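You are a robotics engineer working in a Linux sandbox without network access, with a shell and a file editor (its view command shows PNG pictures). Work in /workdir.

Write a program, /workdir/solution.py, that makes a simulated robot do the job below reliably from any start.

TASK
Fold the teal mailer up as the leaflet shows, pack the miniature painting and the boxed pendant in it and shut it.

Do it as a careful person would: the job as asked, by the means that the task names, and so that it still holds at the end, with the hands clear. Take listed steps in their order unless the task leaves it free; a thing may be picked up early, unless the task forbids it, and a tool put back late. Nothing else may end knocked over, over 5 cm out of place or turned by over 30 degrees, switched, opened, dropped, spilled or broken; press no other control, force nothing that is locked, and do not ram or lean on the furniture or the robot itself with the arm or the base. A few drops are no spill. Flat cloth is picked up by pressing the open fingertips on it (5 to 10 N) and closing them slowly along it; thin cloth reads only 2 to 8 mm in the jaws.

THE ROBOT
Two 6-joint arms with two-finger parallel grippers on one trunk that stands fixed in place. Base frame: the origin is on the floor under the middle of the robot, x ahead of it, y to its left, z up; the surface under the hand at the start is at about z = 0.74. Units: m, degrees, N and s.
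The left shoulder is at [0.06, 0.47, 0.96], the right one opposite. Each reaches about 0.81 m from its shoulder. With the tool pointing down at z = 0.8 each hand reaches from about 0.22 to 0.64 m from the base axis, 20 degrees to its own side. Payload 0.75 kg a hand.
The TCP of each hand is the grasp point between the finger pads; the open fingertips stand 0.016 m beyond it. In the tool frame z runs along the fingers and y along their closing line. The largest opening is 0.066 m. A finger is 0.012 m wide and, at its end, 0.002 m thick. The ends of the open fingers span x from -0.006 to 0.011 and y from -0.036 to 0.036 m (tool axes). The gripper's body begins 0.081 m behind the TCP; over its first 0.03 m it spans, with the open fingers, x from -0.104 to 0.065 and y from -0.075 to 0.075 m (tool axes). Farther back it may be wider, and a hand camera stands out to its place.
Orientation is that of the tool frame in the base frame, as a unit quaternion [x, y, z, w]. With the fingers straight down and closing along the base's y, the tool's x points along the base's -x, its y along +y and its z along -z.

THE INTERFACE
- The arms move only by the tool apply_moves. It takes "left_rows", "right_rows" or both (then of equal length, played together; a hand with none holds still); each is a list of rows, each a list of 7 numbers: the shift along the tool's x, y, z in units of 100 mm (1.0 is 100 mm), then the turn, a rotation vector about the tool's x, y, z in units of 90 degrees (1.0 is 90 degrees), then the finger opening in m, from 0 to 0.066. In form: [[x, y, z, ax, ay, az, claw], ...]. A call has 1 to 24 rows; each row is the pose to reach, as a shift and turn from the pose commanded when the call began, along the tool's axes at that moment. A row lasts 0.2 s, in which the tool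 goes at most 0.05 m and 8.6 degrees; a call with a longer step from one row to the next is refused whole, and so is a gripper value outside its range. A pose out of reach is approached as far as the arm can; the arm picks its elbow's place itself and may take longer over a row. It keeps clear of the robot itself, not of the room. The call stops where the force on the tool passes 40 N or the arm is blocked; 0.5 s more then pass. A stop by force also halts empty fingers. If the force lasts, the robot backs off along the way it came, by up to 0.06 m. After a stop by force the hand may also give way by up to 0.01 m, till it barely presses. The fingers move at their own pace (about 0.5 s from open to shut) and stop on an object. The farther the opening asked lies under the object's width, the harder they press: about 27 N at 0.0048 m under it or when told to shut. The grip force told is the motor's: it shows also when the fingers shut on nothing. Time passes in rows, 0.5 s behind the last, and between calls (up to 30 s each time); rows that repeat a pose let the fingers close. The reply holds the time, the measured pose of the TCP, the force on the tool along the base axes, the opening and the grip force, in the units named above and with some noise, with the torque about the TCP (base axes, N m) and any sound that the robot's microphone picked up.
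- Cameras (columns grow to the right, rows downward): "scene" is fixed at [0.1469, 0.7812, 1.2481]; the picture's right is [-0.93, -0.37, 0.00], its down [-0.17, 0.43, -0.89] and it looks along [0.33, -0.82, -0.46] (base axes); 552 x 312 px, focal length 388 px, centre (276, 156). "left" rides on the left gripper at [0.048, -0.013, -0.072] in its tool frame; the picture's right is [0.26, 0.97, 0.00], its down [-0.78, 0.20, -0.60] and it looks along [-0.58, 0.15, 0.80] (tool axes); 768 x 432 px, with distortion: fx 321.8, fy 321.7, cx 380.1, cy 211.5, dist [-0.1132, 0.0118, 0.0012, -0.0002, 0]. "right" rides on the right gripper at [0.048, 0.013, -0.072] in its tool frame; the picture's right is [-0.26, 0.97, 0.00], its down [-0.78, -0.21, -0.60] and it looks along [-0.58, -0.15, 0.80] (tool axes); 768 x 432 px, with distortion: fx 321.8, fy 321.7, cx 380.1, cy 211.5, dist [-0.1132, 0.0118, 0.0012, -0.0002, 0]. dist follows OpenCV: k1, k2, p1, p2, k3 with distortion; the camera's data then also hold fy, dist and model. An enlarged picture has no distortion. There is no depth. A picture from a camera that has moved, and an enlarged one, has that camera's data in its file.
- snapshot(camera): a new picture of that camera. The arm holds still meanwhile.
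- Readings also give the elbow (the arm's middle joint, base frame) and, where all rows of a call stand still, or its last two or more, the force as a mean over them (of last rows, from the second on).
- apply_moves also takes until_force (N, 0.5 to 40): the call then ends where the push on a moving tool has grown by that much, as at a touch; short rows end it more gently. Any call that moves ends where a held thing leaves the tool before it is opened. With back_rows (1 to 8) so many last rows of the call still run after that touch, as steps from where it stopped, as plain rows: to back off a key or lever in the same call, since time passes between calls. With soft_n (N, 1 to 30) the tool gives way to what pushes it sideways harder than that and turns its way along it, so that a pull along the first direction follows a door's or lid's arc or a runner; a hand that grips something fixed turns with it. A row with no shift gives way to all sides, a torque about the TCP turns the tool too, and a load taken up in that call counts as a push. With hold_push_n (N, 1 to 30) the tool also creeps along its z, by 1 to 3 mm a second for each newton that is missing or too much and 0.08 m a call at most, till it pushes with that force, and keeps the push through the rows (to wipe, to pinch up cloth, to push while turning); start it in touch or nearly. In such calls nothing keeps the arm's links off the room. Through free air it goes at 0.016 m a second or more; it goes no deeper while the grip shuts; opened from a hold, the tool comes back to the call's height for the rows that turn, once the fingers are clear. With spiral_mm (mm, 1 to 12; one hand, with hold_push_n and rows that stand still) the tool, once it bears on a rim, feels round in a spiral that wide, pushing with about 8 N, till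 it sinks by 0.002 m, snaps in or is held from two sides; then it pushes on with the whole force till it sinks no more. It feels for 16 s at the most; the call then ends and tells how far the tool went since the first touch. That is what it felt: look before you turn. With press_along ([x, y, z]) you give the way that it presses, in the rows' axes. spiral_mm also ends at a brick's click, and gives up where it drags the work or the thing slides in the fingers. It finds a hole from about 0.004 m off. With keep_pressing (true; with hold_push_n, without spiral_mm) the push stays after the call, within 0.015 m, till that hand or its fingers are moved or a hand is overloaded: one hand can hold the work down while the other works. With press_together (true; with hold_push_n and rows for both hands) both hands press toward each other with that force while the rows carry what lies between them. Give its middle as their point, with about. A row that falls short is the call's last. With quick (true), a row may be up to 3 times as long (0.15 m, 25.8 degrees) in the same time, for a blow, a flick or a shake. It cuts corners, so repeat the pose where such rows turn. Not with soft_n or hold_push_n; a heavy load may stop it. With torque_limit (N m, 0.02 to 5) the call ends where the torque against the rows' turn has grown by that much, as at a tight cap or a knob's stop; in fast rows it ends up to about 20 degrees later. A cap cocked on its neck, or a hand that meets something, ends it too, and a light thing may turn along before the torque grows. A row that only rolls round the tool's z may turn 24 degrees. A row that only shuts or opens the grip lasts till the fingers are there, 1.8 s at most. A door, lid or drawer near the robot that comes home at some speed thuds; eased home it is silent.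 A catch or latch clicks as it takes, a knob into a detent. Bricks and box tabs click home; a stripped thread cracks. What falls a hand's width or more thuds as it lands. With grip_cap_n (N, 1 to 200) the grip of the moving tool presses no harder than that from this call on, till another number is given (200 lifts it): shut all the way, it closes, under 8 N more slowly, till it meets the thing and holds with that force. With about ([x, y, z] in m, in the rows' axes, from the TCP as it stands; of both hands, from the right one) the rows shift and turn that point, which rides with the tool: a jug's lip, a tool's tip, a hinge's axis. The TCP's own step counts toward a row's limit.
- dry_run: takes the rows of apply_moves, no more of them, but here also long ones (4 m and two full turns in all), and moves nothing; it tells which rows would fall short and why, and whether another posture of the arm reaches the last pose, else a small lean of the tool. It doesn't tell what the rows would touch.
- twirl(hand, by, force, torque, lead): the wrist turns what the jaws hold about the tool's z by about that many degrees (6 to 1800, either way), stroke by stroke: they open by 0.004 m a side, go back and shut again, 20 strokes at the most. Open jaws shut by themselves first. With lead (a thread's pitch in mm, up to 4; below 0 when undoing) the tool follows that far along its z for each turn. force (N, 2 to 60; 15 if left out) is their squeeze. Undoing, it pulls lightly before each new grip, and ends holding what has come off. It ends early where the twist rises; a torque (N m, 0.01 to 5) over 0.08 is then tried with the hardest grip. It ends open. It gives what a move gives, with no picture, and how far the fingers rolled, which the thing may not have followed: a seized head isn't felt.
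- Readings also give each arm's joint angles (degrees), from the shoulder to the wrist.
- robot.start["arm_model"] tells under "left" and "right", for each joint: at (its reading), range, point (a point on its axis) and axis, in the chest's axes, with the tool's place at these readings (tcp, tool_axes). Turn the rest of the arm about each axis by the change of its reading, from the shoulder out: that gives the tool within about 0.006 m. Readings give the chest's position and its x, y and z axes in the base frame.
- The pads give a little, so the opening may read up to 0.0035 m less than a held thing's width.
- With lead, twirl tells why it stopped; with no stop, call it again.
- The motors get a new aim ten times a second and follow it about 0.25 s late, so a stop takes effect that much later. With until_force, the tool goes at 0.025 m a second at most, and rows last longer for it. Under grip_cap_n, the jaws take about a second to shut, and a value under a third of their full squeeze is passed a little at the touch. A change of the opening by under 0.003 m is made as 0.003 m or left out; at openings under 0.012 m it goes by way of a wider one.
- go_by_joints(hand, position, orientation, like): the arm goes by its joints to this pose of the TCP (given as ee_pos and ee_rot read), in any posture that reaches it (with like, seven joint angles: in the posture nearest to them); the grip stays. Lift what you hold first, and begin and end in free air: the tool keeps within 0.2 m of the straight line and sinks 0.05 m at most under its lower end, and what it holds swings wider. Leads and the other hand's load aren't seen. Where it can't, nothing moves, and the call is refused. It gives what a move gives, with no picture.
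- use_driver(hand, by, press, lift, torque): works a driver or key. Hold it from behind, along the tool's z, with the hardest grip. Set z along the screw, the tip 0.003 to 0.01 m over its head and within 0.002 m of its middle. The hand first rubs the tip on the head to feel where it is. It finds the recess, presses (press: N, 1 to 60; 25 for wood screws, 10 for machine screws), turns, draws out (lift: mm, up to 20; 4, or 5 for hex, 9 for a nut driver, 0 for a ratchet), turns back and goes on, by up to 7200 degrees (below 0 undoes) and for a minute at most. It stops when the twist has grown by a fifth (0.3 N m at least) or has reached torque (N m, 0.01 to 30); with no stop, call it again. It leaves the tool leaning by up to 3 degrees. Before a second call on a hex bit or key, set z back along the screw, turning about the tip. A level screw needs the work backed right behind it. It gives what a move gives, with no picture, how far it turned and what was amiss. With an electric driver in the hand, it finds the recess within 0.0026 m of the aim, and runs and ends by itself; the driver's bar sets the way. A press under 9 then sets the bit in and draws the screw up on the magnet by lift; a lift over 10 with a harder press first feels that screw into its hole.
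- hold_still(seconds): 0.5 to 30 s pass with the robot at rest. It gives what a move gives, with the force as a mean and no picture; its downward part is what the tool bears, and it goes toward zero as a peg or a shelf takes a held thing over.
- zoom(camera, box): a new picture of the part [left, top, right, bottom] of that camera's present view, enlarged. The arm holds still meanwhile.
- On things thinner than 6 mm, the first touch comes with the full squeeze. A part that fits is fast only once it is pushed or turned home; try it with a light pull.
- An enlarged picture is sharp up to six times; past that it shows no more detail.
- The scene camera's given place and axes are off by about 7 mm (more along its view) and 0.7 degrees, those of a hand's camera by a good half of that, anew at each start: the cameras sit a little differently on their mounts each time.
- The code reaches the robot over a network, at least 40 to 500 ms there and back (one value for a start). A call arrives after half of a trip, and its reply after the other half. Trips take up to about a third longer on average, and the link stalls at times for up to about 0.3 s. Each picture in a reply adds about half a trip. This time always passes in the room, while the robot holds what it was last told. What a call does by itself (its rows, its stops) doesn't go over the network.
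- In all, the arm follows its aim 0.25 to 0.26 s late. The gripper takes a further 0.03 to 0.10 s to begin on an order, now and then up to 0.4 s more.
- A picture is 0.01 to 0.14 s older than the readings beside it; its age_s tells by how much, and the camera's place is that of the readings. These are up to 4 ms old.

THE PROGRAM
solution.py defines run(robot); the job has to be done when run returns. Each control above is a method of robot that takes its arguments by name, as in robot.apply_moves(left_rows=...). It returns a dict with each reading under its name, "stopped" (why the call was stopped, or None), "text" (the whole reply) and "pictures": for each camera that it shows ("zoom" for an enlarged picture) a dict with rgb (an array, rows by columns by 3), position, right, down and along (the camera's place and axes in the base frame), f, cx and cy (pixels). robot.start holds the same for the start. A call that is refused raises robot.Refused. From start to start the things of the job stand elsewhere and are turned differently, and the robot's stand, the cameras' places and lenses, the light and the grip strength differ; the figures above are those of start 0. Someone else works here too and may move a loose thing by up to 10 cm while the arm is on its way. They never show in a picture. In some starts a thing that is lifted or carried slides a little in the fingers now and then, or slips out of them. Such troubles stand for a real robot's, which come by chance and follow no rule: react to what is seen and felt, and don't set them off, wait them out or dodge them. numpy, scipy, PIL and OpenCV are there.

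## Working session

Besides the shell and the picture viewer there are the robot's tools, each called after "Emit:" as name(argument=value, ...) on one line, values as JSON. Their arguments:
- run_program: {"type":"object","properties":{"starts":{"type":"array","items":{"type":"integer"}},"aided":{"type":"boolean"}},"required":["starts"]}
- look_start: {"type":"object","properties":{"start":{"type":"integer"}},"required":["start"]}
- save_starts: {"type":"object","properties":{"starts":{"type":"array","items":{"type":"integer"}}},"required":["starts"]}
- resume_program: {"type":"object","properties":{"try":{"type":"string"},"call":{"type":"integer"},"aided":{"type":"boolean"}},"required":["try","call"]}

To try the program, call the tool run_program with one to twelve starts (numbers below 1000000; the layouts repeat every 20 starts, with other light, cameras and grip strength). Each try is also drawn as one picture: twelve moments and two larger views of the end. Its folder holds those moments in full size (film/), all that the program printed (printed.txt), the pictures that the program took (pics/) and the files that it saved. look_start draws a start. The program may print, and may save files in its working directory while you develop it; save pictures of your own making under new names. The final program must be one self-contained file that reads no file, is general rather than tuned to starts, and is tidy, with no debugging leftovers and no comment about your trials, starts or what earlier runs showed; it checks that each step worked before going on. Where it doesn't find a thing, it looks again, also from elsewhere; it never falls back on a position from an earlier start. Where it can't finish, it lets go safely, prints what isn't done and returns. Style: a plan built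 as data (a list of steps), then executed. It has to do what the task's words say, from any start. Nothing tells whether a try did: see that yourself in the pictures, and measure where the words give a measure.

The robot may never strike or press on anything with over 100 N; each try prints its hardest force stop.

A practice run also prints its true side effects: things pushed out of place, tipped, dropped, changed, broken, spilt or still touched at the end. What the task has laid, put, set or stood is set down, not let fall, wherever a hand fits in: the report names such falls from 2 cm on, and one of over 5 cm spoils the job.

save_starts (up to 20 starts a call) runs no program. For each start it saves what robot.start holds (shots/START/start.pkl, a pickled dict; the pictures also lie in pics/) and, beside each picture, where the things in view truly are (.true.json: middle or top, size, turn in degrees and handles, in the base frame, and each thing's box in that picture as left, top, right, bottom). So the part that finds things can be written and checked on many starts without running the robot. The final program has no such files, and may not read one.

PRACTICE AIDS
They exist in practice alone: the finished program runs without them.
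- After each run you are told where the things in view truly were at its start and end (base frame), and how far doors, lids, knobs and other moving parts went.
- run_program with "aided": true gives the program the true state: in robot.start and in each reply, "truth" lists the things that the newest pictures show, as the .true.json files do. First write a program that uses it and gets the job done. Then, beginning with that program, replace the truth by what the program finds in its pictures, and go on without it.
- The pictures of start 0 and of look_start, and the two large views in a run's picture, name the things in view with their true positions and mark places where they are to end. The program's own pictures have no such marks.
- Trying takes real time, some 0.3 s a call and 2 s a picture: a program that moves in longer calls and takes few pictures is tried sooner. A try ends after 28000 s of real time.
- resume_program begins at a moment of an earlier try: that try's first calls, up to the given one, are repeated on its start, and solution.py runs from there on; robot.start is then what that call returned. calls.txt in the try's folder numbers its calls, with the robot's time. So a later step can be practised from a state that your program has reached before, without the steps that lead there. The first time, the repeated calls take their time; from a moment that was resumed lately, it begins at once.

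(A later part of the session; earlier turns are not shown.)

```bash
cd /workdir && cat dev/see.py; cat dev/dbg.py
```

```text
def rectangle(x0, x1, y0, y1):
    return [(x0, y0), (x1, y0), (x1, y1), (x0, y1)]


def mailer_parts():
    """name: (parent, a point of the hinge, its axis, outline), in mm on the flat blank; x to its right, y to its lid."""
    tuck = [(72.4, 209.1), (72.4, 238), (70, 251), (63, 259), (52, 263)]
    parts = {'base': (None, None, None, rectangle(-89.1, 89.1, -52.2, 52.4)),
             'front wall': ('base', (0, -51.4), (-1, 0), rectangle(-85.8, 85.8, -110.4, -50.6)),
             'back wall': ('base', (0, 51.6), (1, 0), rectangle(-85.8, 85.8, 50.8, 111.2)),
             'lid': ('back wall', (0, 110.4), (1, 0), rectangle(-78, 78, 109.6, 210.7)),
             'tuck flap': ('lid', (0, 209.9), (1, 0), tuck + [(-x, y) for x, y in tuck[::-1]])}
    ear = [(84.2, 54.3), (130, 54.3), (132.6, 57.5), (132.6, 93), (106.5, 107), (84.2, 108.5)]
    for side, word in HAND_OF.items():
        for name, parent, x, outline in (
                ('front ear', 'front wall', 85, [(x, -y) for x, y in ear]),
                ('back ear', 'back wall', 85, ear),
                ('outer wall', 'base', 88.3, rectangle(87.5, 148, -53, 53)),
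                ('wall top', f'{word} outer wall', 147.2, rectangle(146.4, 155, -49, 49)),
                ('inner wall', f'{word} wall top', 154.2, [(153.4, -48.7), (211.1, -46), (211.1, 46), (153.4, 48.7)]),
                ('lid wing', 'lid', 77.2, [(76.4, 112), (90, 115), (100, 121.6), (110, 131.5), (120, 144.5),
                                           (126.9, 155), (126.9, 185.5), (76.4, 204.3)])):
            parts[f'{word} {name}'] = (parent, (side * x, 0), (0, -side), [(side * x, y) for x, y in outline])
    return parts


def teal(r, g, b):
    return (g - r > 0.1 * (g + r) + 10) & (b < 1.3 * g) & (g < 1.4 * b), g - r


def purple(r, g, b):
    """The painting's colour, and the pale patches amid it."""
    level = (b - g + np.minimum(r - g, 0)) / (b + g + 20)
    amid = cv2.blur(np.float32((level > 0.09) & (b > 1.05 * r)), (61, 61)) > 0.03
    mask = (level > 0.06) & (b > 0.97 * r) | amid & (level > 0.005) & (b > 110)
    return cv2.morphologyEx(np.uint8(mask), cv2.MORPH_OPEN, disc(3)) > 0, 300 * np.minimum(level, 0.12)


def pink(r, g, b):
    return (b - g > 0.02 * (b + g) + 3) & (r > 1.12 * g) & (r >= b), b - g


def disc(size):
    return cv2.getStructuringElement(cv2.MORPH_ELLIPSE, (size, size))


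def unit(v):
    return v / np.maximum(np.linalg.norm(v, axis=-1, keepdims=True), 1e-12)


def sample(image, uv, outside=0):
    flat = np.clip(uv.reshape(-1, 2), -9, 9999).astype(np.float32)
    out = [cv2.remap(image, part[None], None, cv2.INTER_LINEAR, borderValue=outside)[0]
           for part in np.split(flat, range(30000, len(flat), 30000)) if len(part)]
    return np.concatenate(out or [np.zeros(0)]).reshape(uv.shape[:-1])


class View:
    """A picture and where it was taken from."""

    def __init__(self, picture, trim, hand=None):
        self.picture, self.trim, self.side = picture, trim, hand.side if hand else 0
        self.q = hand.q if hand else None
        self.f = picture['f']
        self.slip = np.zeros(6)     # this picture's own shift and turn, beyond the trim
        self.rgb = cv2.GaussianBlur(np.asarray(picture['rgb'], np.float32), (0, 0), 0.7).transpose(2, 0, 1)
        r, g, b = self.rgb
        grey = ((abs(r - g) < 0.06 * (r + g) + 7) & (abs(g - b) < 0.08 * (g + b) + 7) & (r - b < 0.07 * (r + b) + 4)
                & (g < 125))
        self.machine = cv2.dilate(cv2.morphologyEx(grey.astype(np.uint8), cv2.MORPH_OPEN, disc(9)), disc(5)) > 0
        self.maps = {}
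        self.settle()

    def settle(self, slip=None):
        """Work out the camera's place and axes, and how they change with its trim and slip."""
        if slip is not None:
            self.slip[:] = slip
        place = np.array(self.picture['position'], float)
        axes = Rot.from_matrix(np.array([self.picture[k] for k in ('right', 'down', 'along')]).T).as_matrix()
        R, self.motion = np.eye(3), np.zeros((6, 18))
        if self.side:
            (p0, R0), (p, R, points, joints) = forward(self.side, self.q), chain(self.side, self.q, self.trim)
            place, axes = p + R @ R0.T @ (place - p0), R @ R0.T @ axes
            self.motion[:, :6] = np.c_[np.cross(joints, place - points), joints].T
            self.motion[:, 6:12] = np.eye(6)
            self.motion[:3, 9:12] = np.cross(np.eye(3), place - points[0]).T
        self.motion[:3, 12:15] = self.motion[3:, 15:] = R
        self.place = place + R @ self.trim[12:15] + self.slip[:3]
        self.axes = rotation(self.slip[3:]) @ rotation(R @ self.trim[15:]) @ axes

    def pixels(self, points):
        x, y, z = np.moveaxis((points - self.place) @ self.axes, -1, 0)
        x, y = x / np.maximum(z, 1e-3), y / np.maximum(z, 1e-3)
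        k1, k2, p1, p2, k3 = self.picture.get('dist', np.zeros(5))
        r2 = np.minimum(x * x + y * y, 4)
        k = 1 + r2 * (k1 + r2 * (k2 + r2 * k3))
        x, y = x * k + 2 * p1 * x * y + p2 * (r2 + 2 * x * x), y * k + p1 * (r2 + 2 * y * y) + 2 * p2 * x * y
        return np.stack([self.f * x + self.picture['cx'] - 0.5,
                         self.picture.get('fy', self.f) * y + self.picture['cy'] - 0.5], -1)

    def shows(self, colour):
        """Per pixel: 1 in this colour, -1 not, 0 where something may hide it; and the colour's slopes."""
        if colour not in self.maps:
            mask, level = colour(*self.rgb)
            hidden = self.machine
            if colour is not teal:
                mask = cv2.morphologyEx(mask.astype(np.uint8), cv2.MORPH_CLOSE, disc(9)) > 0
                if not self.side:
                    hidden = hidden | (cv2.dilate(np.uint8(teal(*self.rgb)[0]), disc(5)) > 0)
            self.maps[colour] = (np.where(mask, 1, np.where(hidden, 0, -1)).astype(np.float32),
                                 *(cv2.Sobel(level, cv2.CV_32F, *d) / 8 for d in ((1, 0), (0, 1))))
        return self.maps[colour]


class Thing:
    """Convex plates hinged to one another, standing on the table. State: x, y, yaw and each hinge's angle."""

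    def __init__(self, name, colour, thickness, parts, cut=False):
        self.name, self.colour, self.parts, self.names = name, colour, parts, list(parts)
        self.thickness, self.floor = thickness / 1000, TABLE
        self.state = np.zeros(2 + len(parts))
        self.lying = 0      # the part that lies flat on the table
        outlines = [cv2.convexHull(np.float32(part[3]))[:, 0].astype(float) / 1000 for part in parts.values()]

        def inside(p, outline):
            return cv2.pointPolygonTest(np.float32(outline * 1000), tuple(p * 1000), False) > 0

        self.moves = np.eye(len(parts), dtype=bool)     # [part, hinge]: whether that hinge carries that part
        self.planes, rims, face = [], [], []
        for i, (outline, (parent, *_)) in enumerate(zip(outlines, parts.values())):
            if parent:
                self.moves[i] |= self.moves[self.names.index(parent)]
            planes = [(0, 0, 1, self.thickness, 1), (0, 0, -1, 0, 1)]
            for a, b in zip(outline, np.roll(outline, -1, 0)):
                d, n = unit(b - a), max(1, round(np.linalg.norm(b - a) / (0.005 if cut else 0.002)))
                crease = any(inside((a + b) / 2, other) for other in outlines if other is not outline)
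                planes.append((d[1], -d[0], 0, d[1] * a[0] - d[0] * a[1], crease or not cut))
                rims += [(i, *(a + (b - a) * (k + 0.5) / n), z, *d, 0) for k in range(n) for z in (0, self.thickness)]
            self.planes.append(np.array(planes, float))
            step = 0.016 if cut else 0.008
            grid = np.mgrid[-0.3:0.3:step, -0.3:0.3:step].reshape(2, -1).T + step / 2
            grid = grid[(grid @ self.planes[i][2:, :2].T < self.planes[i][2:, 3]).all(1)]
            face += [(i, *p, z) for p in grid for z in ((self.thickness,) if cut else (0, self.thickness))]
        self.rims, self.face = np.array(rims), np.array(face)

    @property
    def centre(self):
        return np.array([*self.state[:2], self.floor])

    @property
    def yaw(self):
        return np.degrees(self.state[2])

    def __getitem__(self, name):
        return np.degrees(self.state[2 + self.names.index(name)])

    def bend(self, hinges, deg):
        self.state[[2 + self.names.index(name) for name in hinges]] = np.radians(deg)

    def point(self, name, x, y):
        """Where this point (mm on the flat blank) of that part's underside is."""
        return self.placed(np.array([[self.names.index(name), x / 1000, y / 1000, 0]]))[0]

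    def frames(self):
        """Each part's axes and origin, and a point and the direction of its hinge (of the first: the upright)."""
        R, t, point, axis = [rot_z(self.state[2])], [self.centre], [self.centre], [np.array([0, 0, 1.0])]
        for (parent, pivot, way, _), angle in zip(list(self.parts.values())[1:], self.state[3:]):
            k, pivot, way = self.names.index(parent), np.array([*np.divide(pivot, 1000), self.thickness / 2]), np.array([*way, 0.0])
            point.append(t[k] + R[k] @ pivot)
            axis.append(R[k] @ way)
            R.append(R[k] @ rotation(way * angle))
            t.append(point[-1] - R[-1] @ pivot)
        R, t, point, axis = map(np.array, (R, t, point, axis))
        if self.lying:
            back, pivot = R[0] @ R[self.lying].T, point[self.lying].copy()
            R, t = back @ R, (t - pivot) @ back.T + pivot
            point[1:], axis[1:] = (point[1:] - pivot) @ back.T + pivot, axis[1:] @ back.T
        return R, t, point, axis

    def placed(self, rows, frames=None):
        R, t, *_ = frames or self.frames()
        part = rows[:, 0].astype(int)
        return np.einsum('nij,nj->ni', R[part], rows[:, 1:4]) + t[part]

    def cast(self, origin, rays, frames):
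        """How far each ray goes till it meets the thing, and whether it meets its colour there."""
        far, coloured = np.full(len(rays), 9.0), np.zeros(len(rays), bool)
        for planes, R, t in zip(self.planes, *frames[:2]):
            normals = planes[:, :3] @ R.T
            toward = normals @ rays.T
            reach = (planes[:, 3] - 5e-5 - normals @ (origin - t))[:, None] / (toward + 1e-12)
            entries = np.where(toward < 0, reach, -np.inf)
            entry = entries.max(0)
            hit = (entry > 0) & (entry < far) & (entry < np.where(toward < 0, np.inf, reach).min(0))
            far[hit], coloured[hit] = entry[hit], planes[entries[:, hit].argmax(0), 4] > 0
        return far, coloured

    def match(self, view, radius, only=None, overlaps=True):
        """For the edges that this view should show: their parts, how many pixels off each is found (nan: not
        found), how that changes with the state and with the camera, and how uncertain it is."""
        frames, (shown, slope_u, slope_v) = self.frames(), view.shows(self.colour)
        rims = self.rims if only is None else self.rims[only[self.rims[:, 0].astype(int)]]
        points = self.placed(rims, frames)
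        keep = sample(abs(shown), view.pixels(points)) > (0.5 if radius < 8 else -1)
        rims, points = rims[keep], points[keep]
        part, rays = rims[:, 0].astype(int), unit(points - view.place)
        far = np.linalg.norm(points - view.place, axis=1)
        out = unit(np.cross(rays, np.einsum('nij,nj->ni', frames[0][part], rims[:, 4:])))
        probes = rays + out * np.array([0, -2.5, -0.8, 0.8, 2.5])[:, None, None] / view.f
        met, coloured = (a.reshape(5, -1) for a in self.cast(view.place, probes.reshape(-1, 3), frames))
        border = (coloured[1] == coloured[2]) & (coloured[2] != coloured[3]) & (coloured[3] == coloured[4])
        overlap = coloured[1] & coloured[4] & (abs(met[2] - met[3]) > 0.012) & (overlaps and radius < 8)
        keep = (met[0] > far - 0.001) & (border | overlap) & (far > 0.03)
        part, points, far, overlap, out = (a[keep] for a in (part, points, far, overlap, out * np.where(coloured[1], 1, -1)[:, None]))

        uv = view.pixels(points)
        way = view.pixels(points + out * far[:, None] / view.f) - uv
        steps = np.arange(-radius - 3, radius + 4)
        line = uv[:, None] + way[:, None] * steps[:, None]
        seen, gu, gv = (sample(image, line) for image in (shown, slope_u, slope_v))
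        fall = -(gu * way[:, :1] + gv * way[:, 1:])
        fall[overlap] = abs(fall[overlap])
        before, peak, after = fall[:, 2:-4], fall[:, 3:-3], fall[:, 4:-2]
        sides = np.where(overlap[:, None], np.minimum(seen[:, :-6], seen[:, 6:]) > 0, (seen[:, 1:-5] > 0) & (seen[:, 5:-1] < -0.3))
        found = ((peak >= before) & (peak > after) & (peak > 3) & sides
                 & (peak > 0.75 * np.hypot(gu, gv)[:, 3:-3] * np.linalg.norm(way, axis=1)[:, None]))
        offsets = steps[3:-3] + 0.5 * (before - after) / np.minimum(before - 2 * peak + after, -1e-6)
        nearest = np.where(found, abs(offsets), np.inf).argmin(1)
        offset = np.where(found.any(1), offsets[np.arange(len(uv)), nearest], np.nan)
        keep = found.any(1) | (abs(seen[:, radius:radius + 7]).min(1) > 0.01) & (abs(seen[:, radius:radius + 7]).mean(1) > 0.7)

        pull = out * view.f / far[:, None]
        moves = self.moves[part] - 1.0 * (self.moves[self.lying] & ~self.moves[0])
        by_turns = np.einsum('ni,nki->nk', pull, np.cross(frames[3], points[:, None] - frames[2])) * moves
        by_camera = -np.c_[pull, np.cross(points - view.place, pull)]
        noise = np.hypot(0.5 + 0.6 * overlap, 0.0005 * view.f / far)
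        return [a[keep] for a in (part, offset, np.c_[pull[:, :2], by_turns], by_camera, noise)]

    def evidence(self, views, only=None, radius=3, overlaps=False):
        """How many border points are found where they should be, and how many are looked for."""
        matches = [self.match(view, radius, only, overlaps) for view in views]
        return sum((abs(m[1]) < radius - 2 + 1.5 * m[4]).sum() for m in matches), sum(len(m[1]) for m in matches)

    def search(self, views, reach, step, swing, stride):
        """Move to the place within reach (m) and swing (degrees) that covers most of the colour; tell how well."""
        points = self.placed(self.face) - self.centre
        shifts = np.mgrid[-reach:reach + 1e-6:step, -reach:reach + 1e-6:step, 0:1].reshape(3, -1).T
        turns = np.arange(-swing, swing + 1e-6, stride)
        scores = np.array([sum(sample(view.shows(self.colour)[0],
                                      view.pixels(self.centre + shifts[:, None] + points @ yawed(a).T)).mean(1)
                               for view in views) for a in turns])
        scores -= 0.004 * ((shifts ** 2).sum(1) / reach ** 2 + (turns[:, None] / max(swing, 1)) ** 2)
        a, k = np.unravel_index(scores.argmax(), scores.shape)
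        self.state[:3] += [*shifts[k, :2], np.radians(turns[a])]
        return scores.max()

    def cover(self, views):
        """The share of its faces, as far as they may be seen, that shows its colour."""
        seen = np.array([sample(view.shows(self.colour)[0], view.pixels(self.placed(self.face))) for view in views])
        return (seen > 0.5).sum() / max(1, (abs(seen) > 0.5).sum())

    def carried(self, hinges):
        return self.moves[:, [self.names.index(name) for name in hinges]].any(1)

    def scan(self, views, hinges, options, only):
        """Give these hinges those of the angles that the pictures bear out best; in doubt, what they have."""
        scores, expected = [], [self[name] for name in hinges]
        for angles in options:
            self.bend(hinges, angles)
            good, tried = self.evidence(views, only, 4, overlaps=True)
            scores.append(good - 0.4 * tried - 0.05 * np.abs(np.subtract(angles, expected)).mean())
        self.bend(hinges, options[np.argmax(scores)])

    def fit(self, views, spread, radii, slip=(0.0006, 0.15), trims=(), only=None):
        """Fit the state (known to within spread) and these camera trims to the borders; tell the state's spread."""
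        n = len(self.state)
        blocks = [self.state, *(trim for trim, _ in trims), *(view.slip for view in views)]
        means = np.r_[self.state, np.zeros(18 * len(trims) + 6 * len(views))]
        prior = np.r_[spread, *(s for _, s in trims), np.tile(np.repeat([slip[0], np.radians(slip[1])], 3), len(views))] ** -2.0
        for radius in radii:
            rows = []
            for i, view in enumerate(views):
                _, offset, by_state, by_camera, noise = self.match(view, radius, only)
                J = np.zeros((len(offset), len(means)))
                J[:, :n] = by_state
                for k, (trim, _) in enumerate(trims):
                    if trim is view.trim:
                        J[:, n + 18 * k:][:, :18] = by_camera @ view.motion
                J[:, len(means) - 6 * len(views) + 6 * i:][:, :6] = by_camera
                rows.append(np.c_[offset, noise, J][np.isfinite(offset)])
            rows = np.concatenate(rows)
            offset, noise, J, change = rows[:, 0], rows[:, 1], rows[:, 2:], np.zeros(len(means))
            for tolerance in (radius, radius / 2, radius / 4, radius / 6, radius / 6):
                weight = 1 / (1 + ((offset - J @ change) / np.maximum(tolerance, noise)) ** 2) ** 2 / (2 * noise) ** 2
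                information = J.T @ (J * weight[:, None]) + np.diag(prior)
                change = np.linalg.solve(information, J.T @ (weight * offset) + prior * (means - np.concatenate(blocks)))
            for block, part in zip(blocks, np.split(change, np.cumsum([len(b) for b in blocks]))):
                block += part
            for view in views:
                view.settle()
        return np.sqrt(np.diag(np.linalg.inv(information))[:n])


class Item(Thing):
    """A small flat box, to be gripped across its width."""

    def __init__(self, name, colour, width, length, height):
        outline = rectangle(-width / 2, width / 2, -length / 2, length / 2)
        super().__init__(name, colour, height, {'body': (None, None, None, outline)})
        self.width, self.radius = width / 1000, np.hypot(width, length) / 2000
        self.symmetry = 90 if width == length else 180


# ---------------- development only ----------------
import pickle, os, time
np.set_printoptions(suppress=True, precision=1, linewidth=200)
LOCAL = __name__ == 'sol'
DQ6 = None
def short(n): return ''.join(w[0] for w in n.split())
class Spy:
    def __init__(s, robot): s.r, s.start, s.Refused, s.n, s.job = robot, robot.start, robot.Refused, 0, None
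    def __getattr__(s, name):
        def call(**kw):
            r = getattr(s.r, name)(**kw); s.n += 1; s.job.after(name, r); return r
        return call
class Dev(Job):
    def __init__(s, robot):
        s.f = open('log.txt', 'w'); s.truth = {}; s.stamp = {}; s.t = robot.start['clock']; s.vlog = []; s.last = {}; s.at = {}
        spy = Spy(robot); spy.job = s; super().__init__(spy); s.after('start', robot.start)
    def log(s, *a): print(f'{s.robot.n:4d} {s.t:5.0f}', *a, file=s.f, flush=True)
    def after(s, name, r):
        s.t = r.get('clock', s.t)
        for t in r.get('truth', []):
            n = t['name'].replace('teal mailer ', ''); s.truth[n] = t; s.stamp[n] = s.robot.n
        extra = [x for x in r.get('text', '').split('\n') if x and not x.startswith(('left_', 'right_', 'chest', 'clock', 'stops so far', 'taken')) and 'joints allow' not in x and 'times; it has' not in x]
        if extra and name != 'start': s.log('NOTE', extra)
    def true(s, only=None):
        T = s.truth
        if 'teal mailer' not in T: return ''
        m = T['teal mailer']
        return f"[{m['centre'][0]*1000:.0f} {m['centre'][1]*1000:.0f} {m['yaw']:.0f}{' TILT %s' % m['tilt'] if m.get('tilt') else ''}] " + ' '.join(f"{short(n)}={t['now']:.0f}" for n, t in sorted(T.items()) if 'now' in t and abs(t['now']) > 1.5 and (only is None or abs(t['now'] - only.get(n, 0)) > 1.5))
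    def play(s, paths, **k):
        try: super().play(paths, **k)
        finally:
            o = ''
            for h in paths:
                if h is not s.holder: B = h.box; o += f" {h.name[0]} {B.local(h.aim()).round()} e{(B.local(h.tip()) - B.local(h.aim())).round(1)} g{h.opening*1000:.0f}" + (f" f{(B.axes.T @ h.push).round()}" if h.push.any() else '')
            m = s.truth.get('teal mailer')
            for n in s.items:
                if m and n in s.truth:
                    p = (yawed(-m['yaw']) @ np.subtract(s.truth[n]['centre'], m['centre']) * 1000).round()
                    if abs(p[0]) < 90 and abs(p[1]) < 60 and abs(p - s.at.get(n, 0)).max() > 1.5: o += f' {n[0]}{p}'; s.at[n] = p
            s.log('  mv', o.replace('.', '', 0), s.true(s.last)); s.last = {n: t['now'] for n, t in s.truth.items() if 'now' in t}
    def keep(s, kind, thing, views, before, extra):
        s.vlog.append(dict(kind=kind, n=s.robot.n, thing=thing.name, before=before, after=thing.state.copy(), truth=dict(s.truth), views=[dict(n=v.n, side=v.side, q=v.q) for v in views if hasattr(v, 'n')], **extra))
    def hand_view(s, hand):
        v = super().hand_view(hand); v.n = s.robot.n; return v
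    def scene_view(s, thing, margin):
        v = super().scene_view(thing, margin); v.n = s.robot.n; return v
    def calibrate(s, views):
        ok = super().calibrate(views); s.log('CAL', ok, [f'{a}/{b}' for a, b in (s.mailer.evidence([v]) for v in views)], [np.degrees(h.trim[:6]) for h in s.hands.values()]); return ok
    def choose_places(s):
        super().choose_places(); s.log('PLACES', s.lead, s.edge, {k: v * [1000, 1000, 57.3] for k, v in s.places.items()})
        cv2.imwrite('room.png', np.uint8(np.clip(s.room * 2500, 0, 255))[::-1, ::-1])
    def read_mailer(s, views):
        M = s.mailer; before, doubts, loose = M.state.copy(), dict(s.doubts), set(s.loose); ok = super().read_mailer(views)
        s.keep('mailer', M, views, before, dict(doubts=doubts, loose=loose, ok=ok)); o = ''
        if 'teal mailer' in s.truth:
            m = s.truth['teal mailer']; o = f"off {(M.state[:3] - [*m['centre'][:2], np.radians(m['yaw'])]) * [1000, 1000, 57.3]}"
            for n in M.names[1:]:
                if n in s.truth and s.stamp[n] > s.robot.n - len(views) and abs(M[n] - s.truth[n]['now']) > 2.5:
                    o += f" {short(n)} {M[n]:.0f}/{s.truth[n]['now']:.0f}"
                    if abs(M[n] - s.truth[n]['now']) > 9 and 'wall top' not in n and 'inner' not in n: o += '!!'; FIX and M.bend([n], s.truth[n]['now'])
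        s.log('LOOK', ok, [f'{a}/{b}' for a, b in (M.evidence([v]) for v in views)], M.state[:3] * [1000, 1000, 57.3], ' '.join(f'{short(n)}={M[n]:.0f}' for h in doubts for n in h), o); return ok
    def read_item(s, item, views, reach, spots=()):
        before = item.state.copy(); ok = super().read_item(item, views, reach, spots); t = s.truth.get(item.name)
        s.keep('item', item, views, before, dict(reach=reach, ok=ok))
        s.log('ITEM', item.name, ok, [f'{a}/{b}' for a, b in (item.evidence([v], radius=4) for v in views)], item.state * [1000, 1000, 57.3], t and (np.array(t['centre']) * 1000, t['yaw'], t.get('tilt'))); return ok
    def save(s, k):
        name = lambda h: h and h.side
        S = dict(k=k, n=s.robot.n, hands={a: {x: y for x, y in h.__dict__.items() if x not in ('box', 'load')} for a, h in s.hands.items()}, holder=name(s.holder), watching=[h.side for h in s.watching],
                 state={t.name: (t.state, t.floor) for t in (s.mailer, *s.items.values())}, slots={i.name: v for i, v in s.slots.items()}, picture=s.overview.picture,
                 plain={x: getattr(s, x) for x in ('scene_trim', 'loose', 'doubts', 'edge', 'room', 'surveyed', 'lead', 'holding', 'places', 'clicks_before', 'clicks', 'truth', 'stamp') if hasattr(s, x)})
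        pickle.dump(S, open(f'state{k}.pkl', 'wb')); pickle.dump(s.vlog, open('views.pkl', 'wb'))
    def load(s, f):
        S = pickle.load(open(f, 'rb')); s.__dict__.update(S['plain']); s.robot.n = S['n']
        for a, h in s.hands.items(): h.__dict__.update(S['hands'][a])
        s.holder, s.watching = s.hands.get(S['holder']), {s.hands[a] for a in S['watching']}; s.slots = {s.items[n]: v for n, v in S['slots'].items()}
        for t in (s.mailer, *s.items.values()): t.state[:], t.floor = S['state'][t.name]
        s.overview = View(S['picture'], s.scene_trim); return S['k']
class Mock(Dev):
    def hand_view(s, hand): return None
    def scene_view(s, thing, margin): return None
    def read_mailer(s, views):
        m = s.truth['teal mailer']; s.mailer.state[:3] = *m['centre'][:2], np.radians(m['yaw']); s.doubts = {}
        for n in s.mailer.names[1:]: s.mailer.bend([n], s.truth[n]['now'])
        return True
    def read_item(s, item, views, reach, spots=()):
        t = s.truth[item.name]; item.state[:] = *t['centre'][:2], np.radians(t['yaw']); item.floor = TABLE + .003 * (abs(s.hands[1].box.local(item.centre)[:2]) < [85, 52]).all(); return True
    def survey(s):
        s.read_mailer(0); [s.read_item(i, 0, 0) for i in s.items.values()]; s.edge = .2; x, y = np.mgrid[:175, :310] * CELL + CORNER[:, None, None]
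        s.room = np.float32(np.maximum(0, eval(os.environ.get('ROOM', '.68-x')))); s.withdraw(*s.hands.values()); s.choose_places(); s.surveyed = True
        print(s.lead, {k: v * [1000, 1000, 57.3] for k, v in s.places.items()})
    def seat_side(s, hand, R):
        super().seat_side(hand, R); s.clicks += 1
    def save(s, k): pass
def run(robot):
    global FIX
    FIX = False
    if LOCAL: robot.start['pictures'] = {'scene': dict(rgb=np.zeros((312, 552, 3)), f=388, position=[0, 0, 1], right=X, down=Y, along=Z, cx=0, cy=0)}
    elif robot.start['clock'] > 1: robot.start.setdefault('pictures', {})['scene'] = pickle.load(open('/workdir/state.pkl', 'rb'))['picture']
    job, plan, first = (Mock if LOCAL else Dev)(robot), make_plan(), 0; t0 = time.time(); notes = []
    if robot.start['clock'] > 1 and not LOCAL: first = job.load('/workdir/state.pkl')
    if 'experiment' in globals(): return experiment(job)
    def note(*a): job.log('TROUBLE', *a); notes.append(' '.join(map(str, a))[:110])
    globals()['print'], out = (lambda *a, **k: __builtins_print(*a, **k) if k or LOCAL and a[0] in (1, -1) else note(*a)), __builtins_print
    try:
        for k, step in enumerate(plan[:int(os.environ.get('TO', UPTO))]):
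            if k < first or 0 < k < int(os.environ.get('FROM', 0)): continue
            count = [0]
            def act(job, *a, step=step): count[0] += 1; job.log('ACT', step.text); getattr(job, step.action[0].__name__)(*a)
            ok = job.carry_out(step._replace(action=(act, *step.action[1:])))
            job.log('STEP', k + 1, step.text, ok, f'x{count[0]}', job.true()); job.save(k + 1)
            if count[0] > 1 + (k == 3) or not ok: notes.append(f'{step.text} x{count[0]} {ok}')
            if LOCAL: out(k + 1, step.text, ok, f'x{count[0]}', job.true()[:150]); robot.report(''); os.environ.get('DRAW') and robot.draw(k + 1)
            if not ok and step.needed: job.recover(); break
    except Exception:
        import traceback; notes.append(traceback.format_exc()[-500:]); job.save(99)
    out(f'step {k + 1}, {job.t:.0f} s, real {time.time() - t0:.0f} s;', ' | '.join(notes[:8]))
import builtins
__builtins_print = builtins.print
```

```bash
cd /workdir && sed -n 283,322p dev/job.py; cat tmp/t22.py; python3 tmp/t22.py 064
```

```text
    def track(self, hand, stops, speed, most):
        """Go through the stops, adding what force was missing at the one before."""
        extra = np.zeros(3)
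        for p, R, gap, push in stops:
            self.braced(hand, (p, R, gap, push + extra), speed=speed)
            extra = np.clip(extra + 0.65 * hand.missing_push(), -most, most)
            if np.linalg.norm(hand.tip() - hand.aim()) > 0.016:
                raise Trouble(f'the {hand.name} hand is held up')

    def catch(self, hand, edge, outward, R, push):
        """Set an open finger down beside a flap's edge and press it against the edge."""
        box, out, edge = hand.box, 7 * heading(outward), np.array([*edge, 0.0])
        hand.lead_with(R, box.along(out))
        self.fly((hand, box.at(edge + out + 40 * Z), R, OPEN))
        self.fly((hand, box.at(edge + out + 6 * Z)))
        self.go(hand, (box.at(edge + out - Z), None, None, -3 * Z), speed=0.003)
        edge[2] = min(box.local(hand.tip())[2] - 0.8, 2)
        self.braced(hand, (box.at(edge), None, None, box.along(push) * min(1, 5 / np.linalg.norm(push)) - 3 * Z),
                    (None, None, None, box.along(push) - 4 * Z), speed=0.03)

    def is_bent(self, name, least):
        self.look()
        return self.mailer[name] >= least

    def is_lifted(self, name, x, y, least):
        self.look()
        return self.mailer.point(name, x, y)[2] >= TABLE + least / 1000

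    # The front and back wall

    def crease_front_wall(self):
        hand = self.worker(-self.lead, 'front')
        box, edge, way = hand.box, (32, -110.3, -1), heading(100)
        self.fly((hand, box.at(120, -80, 110), box.tool(270, 4, 0, -1), OPEN))
        self.doubt(['front wall'], 7, range(0, 31, 3))
        self.catch(hand, edge[:2], 270, box.tool(270, 4, 0, -1), 13 * way)
        for angle, force in ((8, 13), (16, 13), (22, 12.7), (28, 11.8)):
            self.braced(hand, (box.at(swung(FRONT_HINGE, edge, angle)), None, None, box.along(way) * force), speed=0.004)
        self.braced(hand, (box.at(swung(FRONT_HINGE, edge, 20)),), (box.at(32, -120, 12),), speed=0.005)
import re,sys,glob
runs=sum([sorted(glob.glob(f'runs/{p}*')) for p in sys.argv[1:]],[])
for r in runs:
    L=open(r+'/log.txt').read().split('\n'); st={}
    for i,l in enumerate(L):
        if 'ACT roll' in l:
            side='l' if 'left' in l else 'r'
            if side in st: continue
            st[side]=1
            prev=[x for x in L[:i] if 'STEP' in x][-1]
            cur={k:int(v) for k,v in re.findall(r'(\w+)=(-?\d+)',prev)}
            out=f"{r[5:].replace('_start',':'):7s}{side} w{cur['fw']}/{cur['bw']} i{cur.get(side+'iw',0):2d} |"
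            j=i+1; n=0
            while j<len(L) and not re.search('ACT|STEP|LOOK',L[j]):
                x=L[j]; j+=1
                if ' mv ' not in x: continue
                cur.update({k:int(v) for k,v in re.findall(r'(\w+)=(-?\d+)',x)})
                if not re.search(r'mv  '+side,x): continue
                n+=1
                e=re.search(r'e\[([^\]]*)\]',x)[1].split()
                if n in(10,11,12,13,14,15,17,19): out+=f" {cur.get(side+'wt',0):2d}/{cur.get(side+'iw',0):3d}({float(e[0]):+.0f}{float(e[2]):+.0f})"
            print(out)
064:107l w86/83 i18 |  5/ 24(-1+1) 10/ 31(-2+1) 16/ 40(-4+1) 46/ 40(-3-2) 72/ 39(+2-6) 89/ 38(+5-6) 89/ 50(+5-2) 89/ 60(+3-1)
064:107r w88/88 i19 |  6/ 29(-0+2)  6/ 29(-0+1) 12/ 38(-1+1) 32/ 44(-2-1) 79/ 38(+4-7) 84/ 40(+5-6) 98/ 44(+7-3) 98/ 53(+5+0)
064:116l w84/82 i16 |  5/ 23(-4+0) 11/ 32(-4+2) 19/ 40(-7+2) 52/ 40(-3-3) 77/ 39(+3-7) 80/ 41(+2-5) 89/ 49(+4-1) 89/ 61(+4+2)
064:116r w88/88 i20 |  6/ 31(-4+3) 10/ 36(-5+2) 13/ 44(-5+2) 22/ 59(-3-0) 22/100(+3-6) 20/112(+6-6) 18/122(+5-2) 18/137(+2+3)
064:145l w86/83 i18 |  5/ 25(-2-0) 14/ 38(-4+0) 23/ 40(-5+1) 53/ 40(-2-4) 74/ 38(+3-6) 74/ 42(+2-3) 93/ 49(+6-3) 93/ 59(+4-1)
064:145r w89/88 i16 |  9/ 23(-0+1) 13/ 28(-2+0) 22/ 35(-3+0) 52/ 35(-1-3) 88/ 31(+4-8) 86/ 38(+4-6) 98/ 42(+5-4) 98/ 53(+3-0)
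064:22 l w86/83 i15 |  7/ 21(-1-1) 15/ 26(-2-2) 21/ 32(-3-1) 46/ 32(-3-2) 86/ 28(+3-9) 88/ 35(+3-7) 88/ 50(+4-4) 88/ 61(+5-2)
064:22 r w89/88 i16 |  5/ 22(-1+1) 12/ 30(-2+2) 18/ 37(-4+2) 52/ 37(-2-2) 86/ 31(+4-8) 86/ 31(+4-4) 98/ 37(+4-0) 98/ 53(+2+1)
064:24 l w76/83 i16 |  5/ 23(+1-0)  8/ 25(-1+0) 14/ 34(-3+0) 32/ 36(-3+1) 72/ 34(+2-4) 70/ 52(+2-3) 65/ 82(+6-4) 65/ 90(+7-0)
064:30 l w86/83 i18 |  6/ 25(-1+1) 10/ 33(-3+2) 15/ 42(-4+2) 48/ 44(-2-3) 74/ 40(+2-6) 89/ 38(+3-7) 89/ 49(+5-3) 89/ 59(+2+1)
064:30 r w89/88 i18 |  5/ 25(-2+0) 13/ 36(-3+0) 22/ 41(-5+0) 54/ 41(-2-4) 89/ 35(+3-9) 98/ 35(+5-8) 98/ 46(+6-4) 98/ 55(+5-2)
064:33 l w85/83 i17 |  5/ 24(-1+0) 11/ 32(-3+1) 16/ 40(-4+2) 43/ 40(-2-1) 83/ 37(+3-7) 90/ 37(+5-6) 90/ 48(+5-2) 90/ 61(+3+1)
064:33 r w88/88 i18 |  6/ 26(-2-0) 10/ 33(-2+0) 18/ 43(-4-0) 49/ 44(-1-4) 82/ 38(+4-9) 94/ 38(+6-8) 98/ 44(+6-4) 98/ 55(+4-0)
064:37 l w86/83 i20 |  6/ 29(-2+2) 11/ 37(-4+2) 16/ 45(-5+2) 49/ 53(-1-4) 75/ 48(+4-8) 87/ 47(+5-8) 90/ 52(+5-3) 90/ 61(+2-0)
064:37 r w89/88 i19 |  6/ 28(-2+1) 12/ 37(-3+0) 17/ 46(-4+0) 47/ 54(+0-5) 65/ 54(+4-7) 89/ 47(+6-10) 98/ 47(+7-6) 98/ 53(+4-2)
064:40 l w85/83 i16 |  5/ 24(-0+0) 11/ 31(-3+1) 15/ 39(-4+2) 40/ 42(-3-0) 70/ 40(+2-5) 89/ 38(+4-6) 89/ 49(+5-2) 89/ 60(+4+0)
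064:40 r w88/88 i18 |  6/ 26(-1+2) 10/ 33(-2+2) 15/ 42(-4+2) 39/ 49(-2-3) 58/ 49(+2-5) 84/ 43(+6-8) 97/ 44(+6-3) 98/ 53(+4+1)
064:41 l w85/82 i14 |  8/ 21(-1+1) 15/ 27(-3+0) 22/ 32(-4+1) 54/ 32(-3-2) 80/ 30(+2-6) 80/ 41(+2-4) 88/ 55(+6-3) 88/ 63(+6-0)
064:41 r w88/88 i13 |  8/ 20(-1+1) 17/ 30(-4+1) 22/ 32(-4+2) 52/ 32(-2-2) 85/ 26(+2-7) 98/ 26(+4-7) 98/ 39(+4-2) 98/ 60(+6+2)
064:46 l w86/83 i17 |  6/ 26(-2+1) 10/ 33(-3+1) 20/ 41(-6+0) 43/ 41(-3-2) 75/ 39(+2-6) 91/ 37(+3-7) 92/ 49(+6-4) 92/ 58(+3-0)
064:46 r w89/88 i19 |  6/ 28(-4+1) 13/ 39(-5+1) 15/ 48(-5+2) 19/ 83(-2-4) 19/110(+3-8) 16/118(+5-8) 16/129(+6-5) 16/138(+3-1)
064:49 l w86/82 i18 |  5/ 24(+0+0)  9/ 29(-2+1) 14/ 38(-3+2) 40/ 41(-2-1) 78/ 37(+3-8) 78/ 41(+4-5) 88/ 51(+5-2) 88/ 62(+4+0)
064:49 r w88/88 i16 | 14/ 34(+29+4) 14/ 34(+0+0) 14/ 34(+2-1)  9/ 30(+2-1)  6/ 30(-9-7)  2/ 18(-0+1)
```

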